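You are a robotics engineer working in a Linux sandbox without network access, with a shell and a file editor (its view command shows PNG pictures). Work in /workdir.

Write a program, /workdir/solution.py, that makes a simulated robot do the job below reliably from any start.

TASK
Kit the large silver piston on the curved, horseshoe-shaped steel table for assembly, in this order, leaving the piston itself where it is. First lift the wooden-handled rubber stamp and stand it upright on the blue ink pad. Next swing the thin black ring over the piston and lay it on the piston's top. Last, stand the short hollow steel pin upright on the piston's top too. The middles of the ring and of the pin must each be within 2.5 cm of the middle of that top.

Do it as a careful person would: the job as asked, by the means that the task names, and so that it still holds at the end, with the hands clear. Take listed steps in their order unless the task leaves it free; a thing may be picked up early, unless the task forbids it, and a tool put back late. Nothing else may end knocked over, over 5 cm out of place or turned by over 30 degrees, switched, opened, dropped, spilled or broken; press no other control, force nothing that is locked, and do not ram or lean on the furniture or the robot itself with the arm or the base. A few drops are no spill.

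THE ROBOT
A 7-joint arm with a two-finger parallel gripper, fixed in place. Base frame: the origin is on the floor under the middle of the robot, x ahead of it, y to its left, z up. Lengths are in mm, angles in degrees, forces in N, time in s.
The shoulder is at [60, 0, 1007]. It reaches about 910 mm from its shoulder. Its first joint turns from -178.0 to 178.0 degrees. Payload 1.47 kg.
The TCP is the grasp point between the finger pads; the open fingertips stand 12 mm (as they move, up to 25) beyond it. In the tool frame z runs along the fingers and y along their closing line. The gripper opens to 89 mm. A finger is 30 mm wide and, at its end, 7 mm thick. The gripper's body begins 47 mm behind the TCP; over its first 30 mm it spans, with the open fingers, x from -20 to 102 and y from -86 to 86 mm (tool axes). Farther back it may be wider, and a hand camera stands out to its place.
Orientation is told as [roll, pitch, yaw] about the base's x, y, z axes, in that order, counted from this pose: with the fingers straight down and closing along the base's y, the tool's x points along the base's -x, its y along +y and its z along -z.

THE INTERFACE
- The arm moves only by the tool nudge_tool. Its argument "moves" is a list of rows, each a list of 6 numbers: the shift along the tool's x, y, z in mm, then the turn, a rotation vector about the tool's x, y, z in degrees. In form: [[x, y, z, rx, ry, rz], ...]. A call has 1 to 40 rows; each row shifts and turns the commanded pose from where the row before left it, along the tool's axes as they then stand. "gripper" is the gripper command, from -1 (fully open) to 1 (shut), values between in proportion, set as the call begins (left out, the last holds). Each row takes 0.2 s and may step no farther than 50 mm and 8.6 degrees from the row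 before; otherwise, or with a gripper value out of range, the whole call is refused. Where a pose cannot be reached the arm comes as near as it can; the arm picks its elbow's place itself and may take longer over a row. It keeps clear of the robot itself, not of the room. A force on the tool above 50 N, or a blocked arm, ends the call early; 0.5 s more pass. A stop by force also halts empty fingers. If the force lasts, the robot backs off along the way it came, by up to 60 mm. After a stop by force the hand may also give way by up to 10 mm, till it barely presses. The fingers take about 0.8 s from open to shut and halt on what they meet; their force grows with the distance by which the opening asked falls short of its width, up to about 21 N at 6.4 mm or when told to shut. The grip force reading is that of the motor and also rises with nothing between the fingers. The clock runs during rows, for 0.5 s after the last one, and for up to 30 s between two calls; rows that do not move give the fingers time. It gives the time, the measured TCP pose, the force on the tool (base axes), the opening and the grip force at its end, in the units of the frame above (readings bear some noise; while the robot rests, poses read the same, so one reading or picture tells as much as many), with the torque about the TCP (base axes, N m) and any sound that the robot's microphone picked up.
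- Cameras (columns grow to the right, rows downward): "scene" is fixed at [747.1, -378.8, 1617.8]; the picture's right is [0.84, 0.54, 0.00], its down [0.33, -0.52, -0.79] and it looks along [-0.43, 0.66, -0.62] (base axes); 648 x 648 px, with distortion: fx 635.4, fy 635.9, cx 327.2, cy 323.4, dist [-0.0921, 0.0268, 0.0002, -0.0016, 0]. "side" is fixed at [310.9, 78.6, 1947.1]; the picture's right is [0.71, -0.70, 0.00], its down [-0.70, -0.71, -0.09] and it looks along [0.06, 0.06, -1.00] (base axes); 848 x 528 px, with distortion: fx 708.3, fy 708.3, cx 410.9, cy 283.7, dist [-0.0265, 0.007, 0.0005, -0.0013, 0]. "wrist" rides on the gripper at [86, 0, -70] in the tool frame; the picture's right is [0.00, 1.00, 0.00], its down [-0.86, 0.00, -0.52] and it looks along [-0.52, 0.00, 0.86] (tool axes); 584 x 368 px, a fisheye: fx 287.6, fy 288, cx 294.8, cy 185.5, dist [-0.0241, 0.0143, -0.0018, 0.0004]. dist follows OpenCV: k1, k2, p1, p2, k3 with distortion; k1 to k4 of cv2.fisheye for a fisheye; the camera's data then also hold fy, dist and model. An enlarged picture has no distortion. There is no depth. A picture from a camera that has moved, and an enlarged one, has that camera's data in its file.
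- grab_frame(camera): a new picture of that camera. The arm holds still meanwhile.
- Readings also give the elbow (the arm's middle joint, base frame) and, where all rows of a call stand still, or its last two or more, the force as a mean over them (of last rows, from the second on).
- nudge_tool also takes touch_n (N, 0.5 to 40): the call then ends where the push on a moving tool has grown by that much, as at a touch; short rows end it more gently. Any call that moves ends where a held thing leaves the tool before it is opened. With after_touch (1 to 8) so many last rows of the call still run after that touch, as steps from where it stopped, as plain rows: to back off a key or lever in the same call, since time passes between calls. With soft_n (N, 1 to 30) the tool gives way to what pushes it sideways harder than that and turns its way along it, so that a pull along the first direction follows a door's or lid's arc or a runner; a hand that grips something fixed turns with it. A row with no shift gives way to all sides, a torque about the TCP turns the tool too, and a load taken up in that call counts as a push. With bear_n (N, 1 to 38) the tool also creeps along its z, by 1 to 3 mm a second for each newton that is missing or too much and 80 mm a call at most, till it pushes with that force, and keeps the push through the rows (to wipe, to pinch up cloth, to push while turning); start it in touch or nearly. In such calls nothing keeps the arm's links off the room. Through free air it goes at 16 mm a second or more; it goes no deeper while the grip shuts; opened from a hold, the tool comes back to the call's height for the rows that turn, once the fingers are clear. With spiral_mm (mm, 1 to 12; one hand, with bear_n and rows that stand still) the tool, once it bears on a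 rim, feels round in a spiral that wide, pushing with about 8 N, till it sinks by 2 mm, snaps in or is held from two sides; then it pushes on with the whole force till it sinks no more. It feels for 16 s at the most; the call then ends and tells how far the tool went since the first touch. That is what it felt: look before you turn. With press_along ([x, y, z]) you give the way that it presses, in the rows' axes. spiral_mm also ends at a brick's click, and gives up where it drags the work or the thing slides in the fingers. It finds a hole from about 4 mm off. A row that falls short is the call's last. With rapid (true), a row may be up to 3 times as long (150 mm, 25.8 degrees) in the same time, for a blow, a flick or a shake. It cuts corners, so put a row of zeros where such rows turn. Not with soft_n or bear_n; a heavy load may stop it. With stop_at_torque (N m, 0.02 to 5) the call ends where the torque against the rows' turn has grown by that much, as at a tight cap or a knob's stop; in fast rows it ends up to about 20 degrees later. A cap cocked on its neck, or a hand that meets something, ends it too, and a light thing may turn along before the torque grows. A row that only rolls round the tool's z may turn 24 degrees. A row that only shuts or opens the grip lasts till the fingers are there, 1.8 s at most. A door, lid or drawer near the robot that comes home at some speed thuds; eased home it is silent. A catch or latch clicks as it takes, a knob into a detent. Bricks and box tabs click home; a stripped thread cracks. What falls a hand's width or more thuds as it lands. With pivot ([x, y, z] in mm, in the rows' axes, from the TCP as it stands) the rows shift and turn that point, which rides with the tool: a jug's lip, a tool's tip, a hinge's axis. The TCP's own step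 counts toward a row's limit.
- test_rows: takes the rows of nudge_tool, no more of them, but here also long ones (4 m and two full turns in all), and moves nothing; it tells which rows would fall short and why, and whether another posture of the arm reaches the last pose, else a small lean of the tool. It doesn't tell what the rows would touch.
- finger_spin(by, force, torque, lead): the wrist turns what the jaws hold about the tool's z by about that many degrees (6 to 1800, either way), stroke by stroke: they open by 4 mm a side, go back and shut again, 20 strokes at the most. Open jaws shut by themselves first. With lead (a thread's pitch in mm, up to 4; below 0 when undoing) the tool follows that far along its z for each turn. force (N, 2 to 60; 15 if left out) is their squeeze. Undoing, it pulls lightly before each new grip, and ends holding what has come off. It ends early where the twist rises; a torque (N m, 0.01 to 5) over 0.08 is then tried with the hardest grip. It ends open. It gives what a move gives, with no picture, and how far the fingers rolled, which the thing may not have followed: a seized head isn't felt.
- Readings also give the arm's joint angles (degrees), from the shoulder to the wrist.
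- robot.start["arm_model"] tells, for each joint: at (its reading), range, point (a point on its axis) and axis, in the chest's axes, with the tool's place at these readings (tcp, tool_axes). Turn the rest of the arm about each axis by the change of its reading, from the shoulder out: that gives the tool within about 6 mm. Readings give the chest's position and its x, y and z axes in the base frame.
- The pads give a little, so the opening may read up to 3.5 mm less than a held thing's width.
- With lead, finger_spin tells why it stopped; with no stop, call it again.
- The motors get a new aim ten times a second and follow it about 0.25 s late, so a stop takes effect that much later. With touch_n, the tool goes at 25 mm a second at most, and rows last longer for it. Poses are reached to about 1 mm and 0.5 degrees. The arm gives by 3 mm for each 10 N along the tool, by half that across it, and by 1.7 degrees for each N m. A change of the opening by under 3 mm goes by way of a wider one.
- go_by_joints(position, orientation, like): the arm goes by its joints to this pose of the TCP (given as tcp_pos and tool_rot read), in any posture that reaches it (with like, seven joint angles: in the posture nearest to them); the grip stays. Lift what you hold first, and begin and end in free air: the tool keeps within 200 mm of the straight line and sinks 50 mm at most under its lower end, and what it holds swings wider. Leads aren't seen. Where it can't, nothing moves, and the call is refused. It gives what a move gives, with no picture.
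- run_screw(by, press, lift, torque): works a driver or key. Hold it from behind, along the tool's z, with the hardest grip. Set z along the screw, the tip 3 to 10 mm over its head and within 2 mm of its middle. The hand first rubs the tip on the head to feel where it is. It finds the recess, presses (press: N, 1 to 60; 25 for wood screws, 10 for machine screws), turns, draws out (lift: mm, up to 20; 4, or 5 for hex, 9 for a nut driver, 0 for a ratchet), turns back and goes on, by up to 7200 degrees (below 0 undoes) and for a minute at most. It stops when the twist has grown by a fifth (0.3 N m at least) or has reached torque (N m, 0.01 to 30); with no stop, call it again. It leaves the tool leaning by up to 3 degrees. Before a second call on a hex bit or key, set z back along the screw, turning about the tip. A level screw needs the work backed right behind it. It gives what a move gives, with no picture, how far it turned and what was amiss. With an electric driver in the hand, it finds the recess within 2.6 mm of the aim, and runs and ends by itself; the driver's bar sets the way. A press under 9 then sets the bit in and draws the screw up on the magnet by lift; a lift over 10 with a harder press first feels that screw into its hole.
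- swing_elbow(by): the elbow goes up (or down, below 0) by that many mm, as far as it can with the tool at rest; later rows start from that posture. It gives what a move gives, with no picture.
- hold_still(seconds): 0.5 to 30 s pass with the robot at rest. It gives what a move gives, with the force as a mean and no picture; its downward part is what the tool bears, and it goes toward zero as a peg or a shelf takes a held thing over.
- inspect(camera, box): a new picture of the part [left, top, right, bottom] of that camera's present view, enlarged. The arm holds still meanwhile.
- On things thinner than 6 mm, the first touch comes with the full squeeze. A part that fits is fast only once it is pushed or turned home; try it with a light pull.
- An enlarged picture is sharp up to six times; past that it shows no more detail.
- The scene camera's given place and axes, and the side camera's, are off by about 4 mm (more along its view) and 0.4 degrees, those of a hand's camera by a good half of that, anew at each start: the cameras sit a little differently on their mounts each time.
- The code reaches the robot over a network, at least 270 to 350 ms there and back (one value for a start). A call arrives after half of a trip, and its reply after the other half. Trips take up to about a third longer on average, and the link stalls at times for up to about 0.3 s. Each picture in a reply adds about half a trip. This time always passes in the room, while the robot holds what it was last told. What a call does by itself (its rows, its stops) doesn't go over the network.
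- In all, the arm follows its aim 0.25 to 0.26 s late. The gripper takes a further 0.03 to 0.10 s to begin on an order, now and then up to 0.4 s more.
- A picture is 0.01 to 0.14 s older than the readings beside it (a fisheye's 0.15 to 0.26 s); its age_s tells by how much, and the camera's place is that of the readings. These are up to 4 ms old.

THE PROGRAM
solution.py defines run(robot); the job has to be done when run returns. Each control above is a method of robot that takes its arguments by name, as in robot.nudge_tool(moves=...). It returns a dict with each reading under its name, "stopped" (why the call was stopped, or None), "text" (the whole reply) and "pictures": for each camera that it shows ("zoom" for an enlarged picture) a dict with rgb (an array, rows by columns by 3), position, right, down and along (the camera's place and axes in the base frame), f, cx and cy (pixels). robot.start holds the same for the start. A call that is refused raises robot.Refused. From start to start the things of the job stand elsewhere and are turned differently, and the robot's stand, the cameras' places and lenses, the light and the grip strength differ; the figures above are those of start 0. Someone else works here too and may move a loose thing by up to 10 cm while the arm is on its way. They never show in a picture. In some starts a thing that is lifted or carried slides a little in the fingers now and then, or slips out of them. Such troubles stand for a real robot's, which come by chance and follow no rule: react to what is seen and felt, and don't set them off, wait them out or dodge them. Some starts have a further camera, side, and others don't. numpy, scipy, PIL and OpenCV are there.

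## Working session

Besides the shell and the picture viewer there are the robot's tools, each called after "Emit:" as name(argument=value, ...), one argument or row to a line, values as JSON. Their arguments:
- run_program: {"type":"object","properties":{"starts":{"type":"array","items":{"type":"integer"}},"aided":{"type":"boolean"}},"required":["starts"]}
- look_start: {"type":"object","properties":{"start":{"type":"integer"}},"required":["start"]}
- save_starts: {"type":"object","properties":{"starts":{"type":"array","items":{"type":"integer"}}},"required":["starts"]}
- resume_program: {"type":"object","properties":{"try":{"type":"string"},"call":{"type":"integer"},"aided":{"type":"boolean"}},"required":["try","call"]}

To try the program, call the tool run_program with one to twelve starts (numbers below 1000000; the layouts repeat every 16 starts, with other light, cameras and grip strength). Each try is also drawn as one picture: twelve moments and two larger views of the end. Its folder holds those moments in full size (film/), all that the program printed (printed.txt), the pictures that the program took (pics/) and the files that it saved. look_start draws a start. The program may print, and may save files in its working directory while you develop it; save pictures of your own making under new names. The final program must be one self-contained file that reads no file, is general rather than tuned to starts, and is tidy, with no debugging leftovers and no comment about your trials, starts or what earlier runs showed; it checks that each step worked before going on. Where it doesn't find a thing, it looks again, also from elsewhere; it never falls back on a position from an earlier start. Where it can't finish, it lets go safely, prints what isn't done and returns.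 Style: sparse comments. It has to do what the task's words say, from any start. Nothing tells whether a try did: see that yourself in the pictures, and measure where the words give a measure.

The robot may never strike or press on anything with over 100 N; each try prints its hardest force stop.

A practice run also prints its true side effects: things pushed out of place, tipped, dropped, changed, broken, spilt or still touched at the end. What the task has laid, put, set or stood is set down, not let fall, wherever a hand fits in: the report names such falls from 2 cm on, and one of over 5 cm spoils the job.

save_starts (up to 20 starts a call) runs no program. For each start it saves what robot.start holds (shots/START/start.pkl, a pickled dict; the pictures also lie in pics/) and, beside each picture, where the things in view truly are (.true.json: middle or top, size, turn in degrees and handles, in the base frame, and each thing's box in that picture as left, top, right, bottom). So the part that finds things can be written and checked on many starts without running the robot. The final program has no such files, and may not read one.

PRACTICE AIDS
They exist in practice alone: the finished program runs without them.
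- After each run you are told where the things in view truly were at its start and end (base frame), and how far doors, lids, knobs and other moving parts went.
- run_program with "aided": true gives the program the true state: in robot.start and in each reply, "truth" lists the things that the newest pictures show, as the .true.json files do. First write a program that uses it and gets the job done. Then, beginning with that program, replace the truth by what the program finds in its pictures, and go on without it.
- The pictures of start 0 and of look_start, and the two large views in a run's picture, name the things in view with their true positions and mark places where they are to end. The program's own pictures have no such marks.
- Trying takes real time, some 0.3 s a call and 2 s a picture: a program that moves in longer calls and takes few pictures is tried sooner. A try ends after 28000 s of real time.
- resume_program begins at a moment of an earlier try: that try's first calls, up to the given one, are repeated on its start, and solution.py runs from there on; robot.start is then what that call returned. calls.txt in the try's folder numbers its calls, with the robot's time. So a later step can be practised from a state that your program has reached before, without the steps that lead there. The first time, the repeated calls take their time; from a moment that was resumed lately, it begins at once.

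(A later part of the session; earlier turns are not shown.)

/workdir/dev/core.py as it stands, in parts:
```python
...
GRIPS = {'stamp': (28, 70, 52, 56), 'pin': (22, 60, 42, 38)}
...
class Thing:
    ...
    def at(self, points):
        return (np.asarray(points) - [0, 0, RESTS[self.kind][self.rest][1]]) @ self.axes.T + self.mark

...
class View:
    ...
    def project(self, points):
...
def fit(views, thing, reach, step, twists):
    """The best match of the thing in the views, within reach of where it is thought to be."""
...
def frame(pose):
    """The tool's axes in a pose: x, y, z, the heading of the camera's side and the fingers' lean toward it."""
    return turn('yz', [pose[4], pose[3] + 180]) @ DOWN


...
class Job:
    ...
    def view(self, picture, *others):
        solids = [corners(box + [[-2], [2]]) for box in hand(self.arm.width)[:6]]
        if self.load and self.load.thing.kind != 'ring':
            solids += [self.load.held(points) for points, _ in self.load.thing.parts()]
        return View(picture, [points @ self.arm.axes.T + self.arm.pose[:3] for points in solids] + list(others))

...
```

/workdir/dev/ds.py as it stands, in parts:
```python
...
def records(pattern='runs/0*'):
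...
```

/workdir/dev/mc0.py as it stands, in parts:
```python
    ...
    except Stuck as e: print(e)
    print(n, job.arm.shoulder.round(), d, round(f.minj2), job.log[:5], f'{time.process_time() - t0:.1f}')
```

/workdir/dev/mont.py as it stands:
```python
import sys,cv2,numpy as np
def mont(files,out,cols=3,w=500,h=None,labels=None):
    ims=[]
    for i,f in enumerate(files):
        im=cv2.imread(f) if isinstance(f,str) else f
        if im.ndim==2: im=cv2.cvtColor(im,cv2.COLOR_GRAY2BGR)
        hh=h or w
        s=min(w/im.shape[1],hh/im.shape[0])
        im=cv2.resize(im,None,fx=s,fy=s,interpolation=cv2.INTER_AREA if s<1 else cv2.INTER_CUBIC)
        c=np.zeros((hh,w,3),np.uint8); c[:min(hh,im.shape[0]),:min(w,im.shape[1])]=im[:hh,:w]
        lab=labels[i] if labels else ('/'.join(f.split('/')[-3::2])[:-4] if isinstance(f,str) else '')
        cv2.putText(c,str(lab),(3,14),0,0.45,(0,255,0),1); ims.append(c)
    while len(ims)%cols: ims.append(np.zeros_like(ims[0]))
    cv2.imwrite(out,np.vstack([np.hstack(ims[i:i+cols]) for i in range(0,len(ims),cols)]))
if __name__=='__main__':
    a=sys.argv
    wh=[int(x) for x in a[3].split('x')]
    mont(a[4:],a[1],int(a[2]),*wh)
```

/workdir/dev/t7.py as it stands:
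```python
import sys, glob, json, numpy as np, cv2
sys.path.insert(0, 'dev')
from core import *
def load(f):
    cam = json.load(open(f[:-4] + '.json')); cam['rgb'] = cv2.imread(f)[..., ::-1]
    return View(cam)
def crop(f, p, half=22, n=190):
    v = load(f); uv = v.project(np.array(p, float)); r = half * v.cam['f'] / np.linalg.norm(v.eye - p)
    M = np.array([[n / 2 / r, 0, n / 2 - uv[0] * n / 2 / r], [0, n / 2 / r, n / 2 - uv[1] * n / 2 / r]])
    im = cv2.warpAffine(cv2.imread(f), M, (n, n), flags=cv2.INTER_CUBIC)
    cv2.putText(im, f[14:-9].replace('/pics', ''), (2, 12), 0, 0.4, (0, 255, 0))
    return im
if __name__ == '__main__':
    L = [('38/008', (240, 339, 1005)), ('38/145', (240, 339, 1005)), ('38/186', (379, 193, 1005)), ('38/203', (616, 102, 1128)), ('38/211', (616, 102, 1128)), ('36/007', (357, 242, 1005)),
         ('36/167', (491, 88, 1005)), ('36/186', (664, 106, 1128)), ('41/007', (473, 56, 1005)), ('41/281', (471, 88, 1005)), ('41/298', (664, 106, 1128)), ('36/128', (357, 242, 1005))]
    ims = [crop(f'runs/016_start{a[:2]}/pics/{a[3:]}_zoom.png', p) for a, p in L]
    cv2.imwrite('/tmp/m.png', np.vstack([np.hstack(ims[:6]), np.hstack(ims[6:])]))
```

```bash
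cd /workdir; python dev/log.py 021_start68 16 36 stamp | grep -v "TRUE ink\|TRUE large\|TRUE piston" | cut -c1-170 | head -40; echo; python dev/log.py 021_start69 36 75 ring | grep "TRUE piston ring\|fly_over\|carry\|T2\|g1\|left the" | cut -c1-130
```

```text
#16 fly [625,100,1222] [0,11,-169] F-0 w88.6/0 j[10,20,0,51,0,97,0]
fly_over H[664,107,1114,10,12]w28sw0
#17 n4 g-0 [624,101,1223] [0,12,-169] F-0 w58.1/0 j[10,20,0,51,0,97,0]
#18 n5 [664,107,1173] [-0,11,-170] F0 w58.1/0 j[10,25,0,52,0,91,0]
search [<ring up 574,93 z939 yaw0 s0.18>,<ring up 641,89 z1062 yaw0 s0.08>,<ring up 641,87 z1062 yaw0 s0.07> ..4]
refine <stamp up 663,107 z1062 yaw0 s0.87>
#20 n1 [663,108,1174] [0,12,-169] F0 w58.1/0 j[10,24,0,54,0,90,0]
#21 n13 T4 [663,108,1113] [-0,11,-169] F-0 w58.1/0 j[10,19,0,72,0,77,0]
#22 n4 g1 [663,107,1113] [-0,11,-169] F-0 w28.4/27 j[10,19,0,72,0,77,0]
TRUE rubber stamp [664,107,1103] yaw -1 tilt 3 rel [0,-0,-10]
#23 n4 [663,107,1127] [-0,11,-169] F-0 w28.4/28 j[10,20,0,68,0,80,0]
TRUE rubber stamp [665,107,1117] yaw -1 tilt 3 rel [1,-0,-10]
> put_on(pad)
#24 n40 [224,275,1025] [-0,11,0] F0 w27.7/27 j[57,-25,-4,131,8,82,-128]
TRUE rubber stamp [244,278,1006] yaw 165 tilt 26 rel [19,2,-19]
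#25 n6 [176,308,1036] [0,11,29] F-1 w27.7/27 j[65,-21,-1,125,7,86,-146]
TRUE rubber stamp [192,320,1018] yaw -166 tilt 26 rel [15,11,-18]
carry H[175,308,1003,209,12]w28sw0
#27 n1 [178,305,1036] [0,11,29] F-0 w27.7/27 j[65,-21,-1,125,7,86,-147]
TRUE rubber stamp [195,317,1017] yaw -166 tilt 26 rel [16,11,-19]
#28 n23 T2 [177,306,1020] [-0,11,29] F0 w27.7/28 j[65,-21,0,128,6,83,-146] | row 10: the force on the tool changed by as much as was ask
TRUE rubber stamp [194,318,1002] yaw -166 tilt 25 rel [16,11,-18]
#29 n4 g-0 [178,306,1020] [-0,11,29] F-0 w57.6/0 j[65,-21,0,128,6,83,-146] | heard: thud,thud
TRUE rubber stamp [-329,407,31] yaw -61 tilt 98 rel [-507,100,-989]
#30 n5 [179,306,1068] [0,11,29] F-0 w57.6/0 j[65,-21,-1,120,6,91,-146]
TRUE rubber stamp [-367,389,26] yaw -74 tilt 90 rel [-546,83,-1042]
> find(stamp)
#31 n8 [180,311,1225] [0,12,29] F0 w57.6/0 j[64,-11,-1,84,7,117,-143]
#32 fly [181,312,1223] [0,12,-111] F0 w57.6/0 j[66,-30,2,105,1,93,-1]
refine <stamp up 172,298 z952 yaw214 s0.17>
confirm <stamp up 178,306 z952 yaw199 s1.00>) = None
#35 fly [222,292,1223] [0,11,-119] F-0 w57.6/0 j[61,-30,0,105,0,93,0]

fly_over H[408,202,974,25,12]w7sw0
#43 n16 T2 [407,204,972] [0,12,-154] F0 w36.5/0 j[29,-21,2,141,-1,49,6] | row 12: the force on the tool changed by as much as was 
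#44 n4 g1 [407,204,972] [0,12,-154] F1 w3.9/25 j[29,-21,2,141,-1,49,6]
TRUE piston ring [418,170,947] yaw -75 tilt 0 rel [10,-34,-25]
TRUE piston ring [418,171,962] yaw -75 tilt 0 rel [9,-33,-25]
#46 n19 [463,173,988] [-0,12,-163] F0 w0.0/22 j[24,-15,0,133,-2,50,8] | row 7: the held thing left the tool; the commanded pose is
TRUE piston ring [455,143,947] yaw -83 tilt 0 rel [-8,-30,-41]
!! put_on(piston) Setback('stopped in row 7: the held thing left the tool; the commanded pose is now the measured one')
fly_over H[452,109,975,-10,22]w7sw0
#62 n17 T2 [452,108,973] [0,22,169] F0 w36.9/0 j[17,-25,2,147,-16,40,40] | row 13: the force on the tool changed by as much as was
#63 n4 g1 [452,108,973] [0,22,169] F1 w4.2/25 j[17,-25,2,147,-16,40,40]
TRUE piston ring [455,145,947] yaw -83 tilt 0 rel [2,36,-26]
TRUE piston ring [454,146,962] yaw -83 tilt 0 rel [2,35,-26]
TRUE piston ring [666,107,1092] yaw -102 tilt 2 rel [13,32,-27]
carry H[652,74,1096,-30,22]w7sw0
TRUE piston ring [664,108,1091] yaw -102 tilt 3 rel [13,33,-27]
#68 n18 T2 [650,74,1098] [-0,21,149] F-0 w4.2/25 j[12,10,1,89,-16,65,47] | row 14: the force on the tool changed by as much as was
TRUE piston ring [664,108,1072] yaw -102 tilt 0 rel [13,33,-26]
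TRUE piston ring [664,108,1071] yaw -102 tilt 4 rel [13,33,-27]
```

View /workdir/runs/021_start68/film.png

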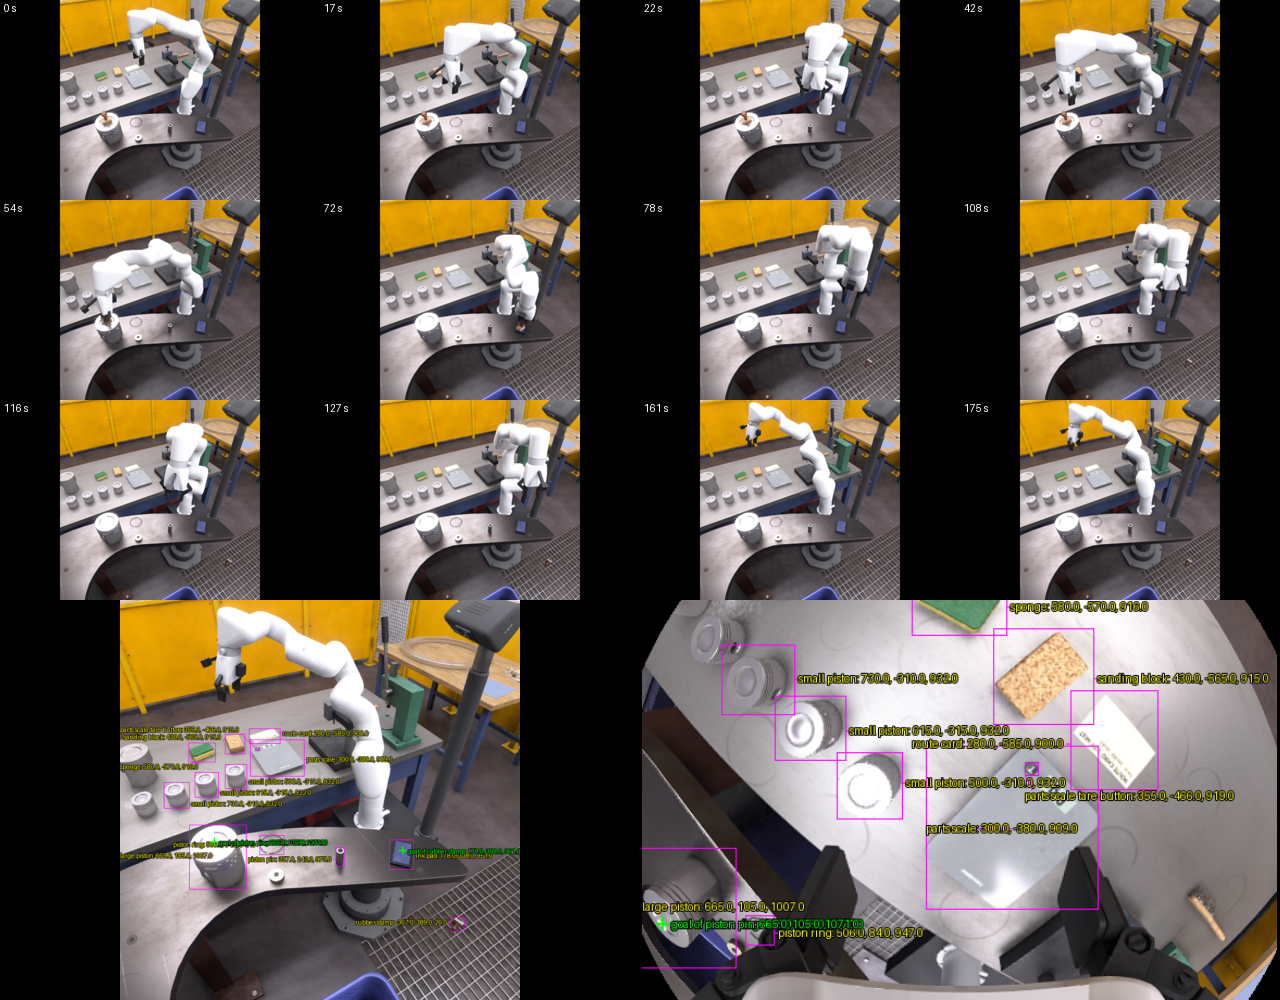

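```bash
cd /workdir; cat > dev/t12.py <<'EOF'
import sys; sys.path.insert(0, 'dev')
from ds import *
H = []
for r in records('runs/0[12]*'):
    for k in ('stamp', 'pin'):
        t = r['T'].get(k)
        if t is not None and 'wrist' in r['f'] and np.linalg.norm(t[0] - r['arm'][0]) < 45 and r['arm'][2] < 32: H.append((r, k, t))
if __name__ == '__main__':
    print(len(H))
    odd = []
    for r, k, t in H:
        rel = r['arm'][1].T @ (t[0] - r['arm'][0])
        if t[2] > 4 or (r['arm'][0] - t[0])[2] > 24: print(r['f'][5:], k, 'tilt', t[2], rel.round(), r['arm'][2]); odd.append(r['f'])
    fs = [f for f in odd if '021_start68' in f or '019_start48' in f][:2] + [next(r['f'] for r, k, t in H if k == kk and '021_start69' in r['f']) for kk in ('stamp', 'pin')]
    cv2.imwrite('/tmp/m.png', np.hstack([cv2.imread(f)[:, 150:440] for f in fs]))
EOF
python dev/t12.py
```

```text
86
013_start16/pics/033_wrist.png stamp tilt 12.0 [-6.  4. 24.] 27.9
013_start16/pics/120_wrist.png pin tilt 0.0 [-18.  -0.  39.] 21.4
013_start23/pics/032_wrist.png stamp tilt 5.0 [-4.  2. 19.] 28.3
013_start31/pics/033_wrist.png stamp tilt 5.0 [-2.  2. 18.] 27.9
015_start33/pics/057_wrist.png stamp tilt 7.0 [ 3.  1. 13.] 27.9
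016_start34/pics/082_wrist.png stamp tilt 6.0 [ 6. -2. 16.] 28.4
016_start36/pics/056_wrist.png stamp tilt 9.0 [ 0. -0. 15.] 28.4
016_start37/pics/058_wrist.png stamp tilt 5.0 [ 9. -1. 13.] 28.0
016_start38/pics/058_wrist.png stamp tilt 5.0 [-3. -0. 10.] 28.3
016_start38/pics/195_wrist.png pin tilt 179.0 [-7.  0. 15.] 22.2
016_start39/pics/057_wrist.png stamp tilt 6.0 [-6. -2. 16.] 28.0
018_start46/pics/033_wrist.png stamp tilt 8.0 [-6. -4. 20.] 28.0
018_start48/pics/088_wrist.png pin tilt 0.0 [-8.  0. 25.] 21.8
018_start48/pics/196_wrist.png pin tilt 180.0 [-2. -1. 14.] 22.2
019_start46/pics/033_wrist.png stamp tilt 6.0 [-6.  3. 17.] 28.0
019_start48/pics/032_wrist.png stamp tilt 8.0 [-0.  4. 24.] 27.4
019_start48/pics/087_wrist.png pin tilt 12.0 [-23.   0.  26.] 21.6
019_start55/pics/032_wrist.png stamp tilt 8.0 [-1.  3. 15.] 28.0
019_start55/pics/084_wrist.png pin tilt 0.0 [-2.  0. 25.] 22.0
019_start59/pics/032_wrist.png stamp tilt 7.0 [-3.  2. 18.] 28.3
019_start61/pics/033_wrist.png stamp tilt 1.0 [-3.  1. 25.] 28.0
020_start62/pics/058_wrist.png stamp tilt 6.0 [ 1.  1. 14.] 28.0
021_start68/pics/034_wrist.png stamp tilt 26.0 [-23.   2.  14.] 27.7
021_start69/pics/033_wrist.png stamp tilt 5.0 [-7. -2. 19.] 28.5
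```

View /tmp/m.png

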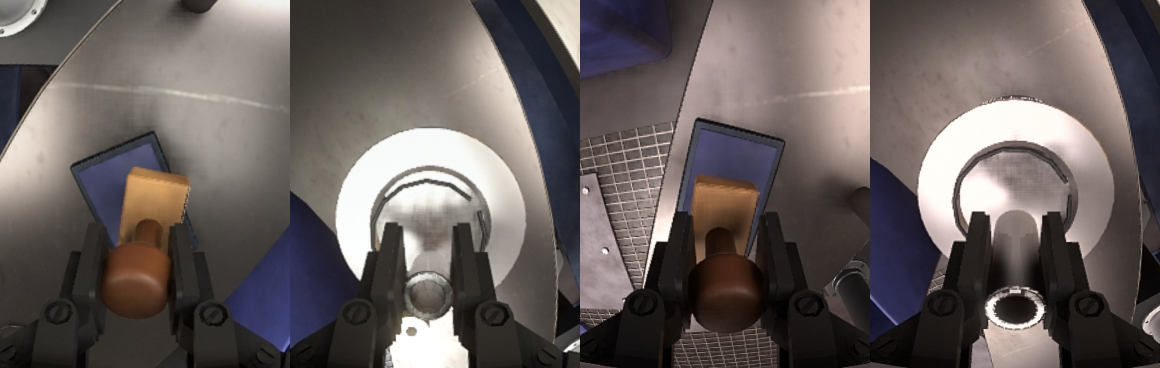

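```bash
cd /workdir; sed -n 25,31p runs/021_start68/calls.txt | cut -c1-150; cat > solution.py <<'EOF'
import numpy as np
def show(tag, r):
    t = [t for t in r.get('truth', []) if 'stamp' in t['name']]
    print(tag, r.get('tcp_pos'), r.get('force'), r.get('torque'), r.get('grip_width'), [(x['centre'], x['yaw'], x['tilt'], x.get('foot_top_z')) for x in t])
def run(robot):
    show('start', robot.start)
    robot.inspect(camera='scene', box=[380, 300, 540, 460])
    for w in (26, 29.5, 33, 40, 58):
        show(w, robot.nudge_tool(moves=[[0] * 6] * 2, gripper=1 - 2 * w / 88.9))
    robot.inspect(camera='scene', box=[380, 300, 540, 460])
EOF
```

```text
25 67.3 s nudge_tool
26 67.6 s grab_frame
27 68.8 s nudge_tool
28 71.7 s nudge_tool
29 73.8 s nudge_tool
30 75.6 s nudge_tool
31 78.0 s nudge_tool
```

Emit:
resume_program(
  try="021_start68",
  call=28,
  aided=true,
)

```text
start 68: the program ran to its end; ended at 78 s after 7 calls; force stops 0; side effects: stamp tipped; stamp on the floor; picture: runs/022_start68/film.png
truly, at the start (base frame, mm): rubber stamp middle [665.0, 105.0, 1103.0], turned 0.0 degrees; ink pad middle [178.0, 308.0, 951.0], turned -136.0 degrees; piston ring middle [506.0, 84.0, 947.0], turned 48.0 degrees; large piston middle [665.0, 105.0, 1007.0], turned 25.0 degrees; piston pin middle [357.0, 242.0, 975.0], turned 6.0 degrees; small piston middle [500.0, -310.0, 932.0], turned -10.0 degrees; gauge plunger middle [40.0, -340.0, 1122.0], slid to -0.0 (shut 0.0, open 28.0); parts scale middle [300.0, -380.0, 909.0], turned 0.0 degrees; small piston middle [615.0, -315.0, 932.0], turned -3.0 degrees; parts scale tare button middle [355.0, -466.0, 919.0], slid to -0.0 (shut 0.0, open 2.0); height gauge middle [40.0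, -300.0, 1025.0], turned 0.0 degrees
truly, at the end (base frame, mm): rubber stamp middle [337.0, 742.0, 15.0], turned -179.0 degrees; ink pad middle [178.0, 308.0, 951.0], turned -136.0 degrees; piston ring middle [506.0, 84.0, 947.0], turned 48.0 degrees; large piston middle [665.0, 105.0, 1007.0], turned 25.0 degrees; piston pin middle [357.0, 242.0, 975.0], turned 6.0 degrees
truly, parts that move: gauge plunger slides from 0 (shut) to 28 (open) mm: -0 at the start, -0 to -0 on the way, -0 at the end; parts scale tare button slides from 0 (shut) to 2 (open) mm: -0 at the start, -0 to -0 on the way, -0 at the end
start [178.1, 306.7, 1021.2] [1.2, 0.3, -0.2] [0.01, -0.02, 0.02] 27.9 [([195.0, 320.0, 1002.0], -170.0, 29, [957.0, 1048.0])]
26 [178.7, 306.3, 1021.1] [-0.1, 0.2, -0.1] [0.0, -0.01, 0.0] 25.6 [([380.0, 756.0, 38.0], 47.0, 104, [1.0, 75.0])]
29.5 [178.7, 306.3, 1021.1] [0.6, -0.4, -0.2] [0.03, 0.01, 0.0] 30.0 [([337.0, 742.0, 15.0], -179.0, 90, [0.0, 30.0])]
33 [178.7, 306.3, 1021.1] [0.1, 0.1, 0.4] [0.0, 0.0, 0.01] 32.4 [([337.0, 742.0, 15.0], -179.0, 90, [0.0, 30.0])]
40 [178.6, 306.3, 1021.1] [0.3, -0.3, 0.1] [0.05, 0.0, 0.0] 39.8 [([337.0, 742.0, 15.0], -179.0, 90, [0.0, 30.0])]
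58 [178.7, 306.3, 1021.1] [-0.1, -0.3, -0.2] [0.01, -0.03, -0.01] 57.6 [([337.0, 742.0, 15.0], -179.0, 90, [0.0, 30.0])]
```

```bash
cd /workdir; python - <<'EOF'
import sys; sys.path.insert(0, 'dev')
from t7 import *
v = load('runs/021_start68/pics/000_scene.png'); u = v.project(np.array([185., 312, 1000])); print(u, v.eye)
b = [int(u[0] - 45), int(u[1] - 45), int(u[0] + 45), int(u[1] + 45)]
open('solution.py', 'w').write(f'''
import numpy as np
def show(tag, r):
    t = [t for t in r.get('truth', []) if 'stamp' in t['name']]
    print(tag, r.get('tcp_pos'), r.get('force'), r.get('grip_width'), [(x['centre'], x['yaw'], x['tilt']) for x in t])
def run(robot):
    show('start', robot.start)
    robot.inspect(camera='scene', box={b})
    robot.inspect(camera='wrist', box=[190, 140, 400, 350])
    for w in (32, 36, 58):
        show(w, robot.nudge_tool(moves=[[0, 0, 0.01, 0, 0, 0]], gripper=1 - 2 * w / 88.9))
        robot.inspect(camera='scene', box={b})
''')
EOF
```

```text
[460.2348 396.0512] [ 664.2  695.1 1717. ]
```

Emit:
resume_program(
  try="021_start68",
  call=28,
  aided=true,
)

```text
start 68: the program ran to its end; ended at 77 s after 8 calls; force stops 0; side effects: stamp tipped; picture: runs/023_start68/film.png
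truly, at the start (base frame, mm): rubber stamp middle [665.0, 105.0, 1103.0], turned 0.0 degrees; ink pad middle [178.0, 308.0, 951.0], turned -136.0 degrees; piston ring middle [506.0, 84.0, 947.0], turned 48.0 degrees; large piston middle [665.0, 105.0, 1007.0], turned 25.0 degrees; piston pin middle [357.0, 242.0, 975.0], turned 6.0 degrees; small piston middle [500.0, -310.0, 932.0], turned -10.0 degrees; gauge plunger middle [40.0, -340.0, 1122.0], slid to -0.0 (shut 0.0, open 28.0); parts scale middle [300.0, -380.0, 909.0], turned 0.0 degrees; small piston middle [615.0, -315.0, 932.0], turned -3.0 degrees; parts scale tare button middle [355.0, -466.0, 919.0], slid to -0.0 (shut 0.0, open 2.0); height gauge middle [40.0, -300.0, 1025.0], turned 0.0 degrees
truly, at the end (base frame, mm): rubber stamp middle [-42.0, 172.0, 67.0], turned -142.0 degrees; ink pad middle [178.0, 308.0, 951.0], turned -136.0 degrees; piston ring middle [506.0, 84.0, 947.0], turned 48.0 degrees; large piston middle [665.0, 105.0, 1007.0], turned 25.0 degrees; piston pin middle [357.0, 242.0, 975.0], turned 6.0 degrees
truly, parts that move: gauge plunger slides from 0 (shut) to 28 (open) mm: -0 at the start, -0 to -0 on the way, -0 at the end; parts scale tare button slides from 0 (shut) to 2 (open) mm: -0 at the start, -0 to -0 on the way, -0 at the end
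start [178.1, 306.7, 1021.2] [1.2, 0.3, -0.2] 27.9 [([195.0, 320.0, 1002.0], -170.0, 29)]
32 [178.8, 306.4, 1021.2] [-0.1, -0.1, 0.1] 32.5 [([232.0, 507.0, 763.0], 119.0, 37)]
36 [178.8, 306.4, 1021.2] [0.7, 0.3, 0.0] 36.7 [([-42.0, 172.0, 67.0], -142.0, 106)]
58 [178.8, 306.4, 1021.2] [0.0, 0.0, 0.3] 58.1 [([-42.0, 172.0, 67.0], -142.0, 106)]
```

```bash
cd /workdir; python dev/mont.py /tmp/m.png 4 280x280 $(ls runs/023_start68/pics/*zoom.png | tail -5 | head -4)
```

```text
(no output)
```

View /tmp/m.png

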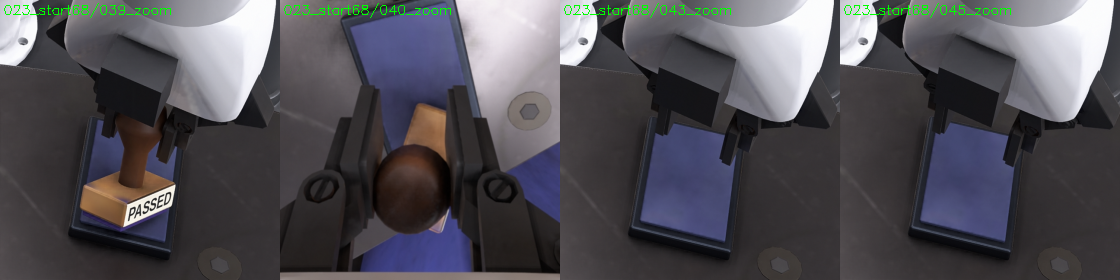

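```bash
cd /workdir; cat > dev/t13.py <<'EOF'
import sys, copy, time; sys.path.insert(0, 'dev')
from t12 import *
def moved(view, p0, R0, pose):
    v = copy.copy(view); Q = frame(pose) @ R0.T
    v.eye = pose[:3] + Q @ (view.eye - p0); v.axes = view.axes @ Q.T
    return v
def analyse(r, k, t, lean0=None):
    p, R, w = r['arm']; view_ = view(r)
    heading, lean = np.degrees([np.arctan2(R[1, 0], R[0, 0]), np.arcsin(R[2, 0])])
    base = Thing(k, p[:2].copy(), p[2] - GRIPS[k][2], t[1]); out = []
    for tilt in range(-24, 41, 8):
        pose = np.r_[p, heading, lean + tilt]; v = moved(view_, p, R, pose)
        for slide in range(-12, 31, 6):
            f = fit([v], replace(base, floor=base.floor - slide), 14, 1.2, (-16, -8, 0, 8, 16))
            out.append((f.score, tilt, slide, f, pose))
    out.sort(key=lambda o: -o[0])
    return out
if __name__ == '__main__':
    part = int(sys.argv[1])
    for r, k, t in [h for h in H if h[1] == ('stamp', 'pin')[part] and h[0]['f'][5:8] >= '018' or 'start16' in h[0]['f'] and h[1] == ('stamp', 'pin')[part]]:
        if 30 < t[2] < 150: continue
        t0 = time.process_time(); out = analyse(r, k, t); s, tilt, slide, f, pose = out[0]
        c = (f.at([0, 0, GRIPS[k][1] / 2]) - pose[:3]) @ frame(pose); rel = r['arm'][1].T @ (t[0] - r['arm'][0])
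        prof = [max(o[0] for o in out if o[1] == a) for a in range(-24, 41, 8)]
        print(r['f'][5:16], int(t[2]), rel.round().astype(int), '->', tilt, slide, c.round().astype(int), (np.array(prof) * 100).astype(int), f'{time.process_time() - t0:.1f}', flush=True)
EOF
(python dev/t13.py 0 > /tmp/a.txt & python dev/t13.py 1 > /tmp/b.txt; wait); cat /tmp/a.txt /tmp/b.txt | sed 's/_start/_/' | tr -s ' '
```

```text
013_16 12 [-6 4 24] -> 8 30 [-15 5 44] [51 56 63 68 70 70 64 56 50] 1.8
018_44 1 [-5 0 18] -> 16 30 [-16 -1 45] [49 53 60 65 68 72 68 61 56] 1.8
018_45 2 [-4 0 18] -> 16 30 [-14 -2 46] [49 54 58 64 66 69 61 59 52] 1.7
018_46 8 [-6 -4 20] -> 16 30 [-18 -2 44] [49 53 62 64 64 66 64 55 48] 1.7
018_47 0 [-6 0 17] -> 16 30 [-14 2 46] [50 50 52 56 59 61 55 52 47] 1.6
018_48 3 [ 2 1 17] -> 16 30 [-16 0 45] [50 52 57 62 67 68 64 59 54] 1.6
018_49 1 [-3 0 16] -> 16 30 [-16 0 45] [49 52 57 63 69 71 68 62 56] 1.5
018_50 3 [-4 -1 22] -> 8 30 [-16 0 44] [52 57 60 64 66 66 65 58 49] 1.5
018_51 0 [-4 1 19] -> 16 30 [-16 0 45] [50 53 58 63 66 68 63 55 51] 1.6
018_52 1 [-5 0 18] -> 16 30 [-16 -2 45] [47 52 58 64 69 72 68 59 58] 1.6
018_53 0 [-3 0 12] -> 8 30 [-18 2 43] [46 46 53 59 61 60 59 54 53] 1.7
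019_46 6 [-6 3 17] -> 8 30 [-17 2 44] [52 53 62 66 67 67 64 56 50] 1.6
019_48 8 [ 0 4 24] -> 16 30 [-13 1 47] [57 57 60 66 71 72 61 57 46] 1.6
019_54 1 [-8 -1 20] -> 16 30 [-16 -2 45] [52 57 61 65 69 73 70 61 56] 1.5
019_55 8 [-1 3 15] -> 24 30 [-17 0 46] [45 45 54 59 60 61 62 51 48] 1.6
019_56 1 [-11 0 20] -> 16 30 [-16 -1 45] [53 60 61 63 63 66 64 56 48] 1.5
019_57 2 [-10 -1 21] -> 16 30 [-16 0 45] [51 55 64 69 70 70 64 53 47] 1.7
019_57 2 [-11 0 22] -> 16 30 [-16 0 45] [52 54 64 69 69 69 66 54 48] 1.6
019_58 4 [ 1 -1 17] -> 16 30 [-14 -2 46] [51 54 60 66 69 70 65 55 51] 1.6
019_59 7 [-3 2 18] -> 16 30 [-16 3 45] [52 57 60 65 68 69 67 57 48] 1.6
019_60 0 [-1 0 13] -> 16 30 [-15 0 46] [49 52 53 57 60 64 62 51 48] 1.6
019_61 1 [-3 1 25] -> 16 30 [-13 -2 46] [53 55 57 63 68 68 64 56 46] 1.6
020_62 6 [ 1 1 14] -> 24 30 [-17 2 46] [48 52 56 61 65 66 67 58 50] 1.6
020_63 0 [-7 0 22] -> 16 30 [-16 5 45] [51 50 53 57 61 63 57 52 48] 1.6
020_64 3 [-4 -1 20] -> 24 30 [-17 -2 46] [50 52 53 57 62 64 65 55 49] 1.6
020_65 3 [-3 2 17] -> 8 30 [-16 -4 44] [45 45 45 49 52 50 50 45 43] 1.6
020_67 1 [-1 0 16] -> 16 30 [-16 1 45] [47 45 50 55 60 62 60 53 49] 1.5
021_68 26 [-23 2 14] -> 16 30 [-34 -1 35] [32 30 28 27 32 44 38 38 39] 1.6
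021_69 5 [-7 -2 19] -> 24 30 [-17 4 46] [55 51 57 60 64 65 67 58 53] 1.7
013_16 0 [-18 0 39] -> 40 -12 [ 8 1 16] [10 10 14 19 18 15 26 37 39] 0.4
018_44 0 [-2 0 11] -> -24 30 [ 7 7 41] [36 34 33 30 26 23 25 25 24] 0.5
018_45 1 [-4 0 12] -> -24 30 [ 7 -9 42] [36 33 31 28 25 22 22 24 24] 0.5
018_47 0 [-8 0 11] -> -24 30 [ 4 8 42] [37 32 28 23 17 16 18 18 17] 0.4
018_48 0 [-8 0 25] -> 40 -12 [ 7 0 14] [12 13 12 14 12 14 17 26 35] 0.4
018_48 180 [-2 -1 14] -> -24 30 [ 5 -9 42] [31 29 25 22 18 17 20 19 19] 0.5
018_49 0 [-5 0 12] -> 24 30 [-25 -7 35] [18 19 19 20 22 21 23 21 22] 0.4
018_50 0 [4 1 6] -> -24 30 [ 9 8 41] [29 28 24 18 15 15 14 18 19] 0.4
018_51 0 [-4 0 14] -> -24 30 [ 6 8 42] [38 35 32 31 26 20 19 20 19] 0.4
018_52 0 [-6 -1 11] -> -24 30 [ 7 -8 42] [32 30 27 25 23 20 20 21 22] 0.4
018_53 0 [-1 0 6] -> -24 30 [ 6 7 42] [35 33 32 31 28 25 26 26 25] 0.4
019_46 1 [-2 0 21] -> 0 30 [ 7 7 43] [ 0 0 0 40 38 35 33 33 33] 0.3
019_48 12 [-23 0 26] -> 40 -12 [ 6 -1 13] [ 9 10 15 21 18 17 21 28 36] 0.3
019_48 0 [-1 0 12] -> -24 30 [ 5 -9 42] [29 24 19 17 16 15 14 17 18] 0.4
019_54 0 [-6 0 13] -> -24 30 [ 7 8 41] [34 29 28 26 24 21 22 22 22] 0.4
019_55 0 [-2 0 25] -> -24 30 [ 9 -10 41] [32 30 27 26 23 18 19 19 19] 0.4
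019_56 1 [-10 0 13] -> -24 30 [ 0 7 42] [25 22 21 20 20 21 22 22 21] 0.4
019_57 1 [-9 1 16] -> -24 30 [ 4 9 42] [32 29 26 25 22 17 18 17 16] 0.4
019_58 0 [-4 0 11] -> 40 -12 [ 6 -3 12] [18 18 18 18 18 21 22 23 27] 0.4
019_59 0 [-8 0 14] -> 40 30 [-32 -8 30] [19 17 15 15 15 17 19 19 20] 0.3
019_60 0 [-3 0 21] -> -24 30 [ 6 8 42] [36 31 28 24 22 18 16 17 17] 0.3
019_61 0 [-1 0 14] -> -24 30 [ 6 -8 42] [31 25 21 19 17 15 14 16 16] 0.3
020_62 0 [-3 0 9] -> -24 30 [ 6 -10 42] [35 32 30 31 27 21 23 24 24] 0.4
020_64 0 [ 0 0 12] -> -24 30 [ 7 -9 42] [32 30 28 26 24 22 19 20 20] 0.5
021_69 1 [-6 0 16] -> -24 30 [ 6 7 42] [34 29 25 21 18 15 15 17 16] 0.4
```

```bash
cd /workdir; ls; ls dev runs; wc -l dev/core.py; cat dev/build.sh
```

```text
dev
pics
runs
shots
solution.py
start0
view
dev:
aided1.py
aided2.py
base.py
build.sh
cam.py
core.py
core_v1.py
core_v2.py
core_v3.py
data.py
ds.py
emulate.py
ev1.py
ev2.py
ev3.py
ev4.py
footer.py
log.py
mc.py
mc0.py
mc1.py
mont.py
motion0.py
sum.sh
t1.py
t10.py
t11.py
t12.py
t13.py
t2.py
t3.py
t4.py
t5.py
t6.py
t7.py
t8.py
t9.py
vision.py
vision_old.py

runs:
002_start0
003_start0
004_start0
005_start1
005_start10
005_start11
005_start14
005_start2
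005_start3
005_start4
005_start5
005_start6
005_start7
005_start8
005_start9
006_start1
007_start10
008_start9
009_start9
010_start3
012_start0
012_start1
013_start16
013_start17
013_start21
013_start23
013_start26
013_start27
013_start30
013_start31
014_start32
014_start33
014_start34
014_start35
014_start36
014_start37
014_start38
014_start39
015_start32
015_start33
016_start34
016_start35
016_start36
016_start37
016_start38
016_start39
016_start40
016_start41
017_start42
017_start43
018_start44
018_start45
018_start46
018_start47
018_start48
018_start49
018_start50
018_start51
018_start52
018_start53
019_start46
019_start48
019_start54
019_start55
019_start56
019_start57
019_start58
019_start59
019_start60
019_start61
020_start62
020_start63
020_start64
020_start65
020_start66
020_start67
021_start68
021_start69
022_start68
023_start68
903 dev/core.py
#!/bin/bash
# build.sh [config line]
cd /workdir
if [ -n "$1" ]; then (cat dev/core.py dev/footer.py; echo "$1"; cat dev/emulate.py) > solution.py; else cat dev/core.py dev/footer.py > solution.py; fi
python -c "import ast;ast.parse(open('solution.py').read())" && python -m pyflakes dev/core.py 2>/dev/null; true
```

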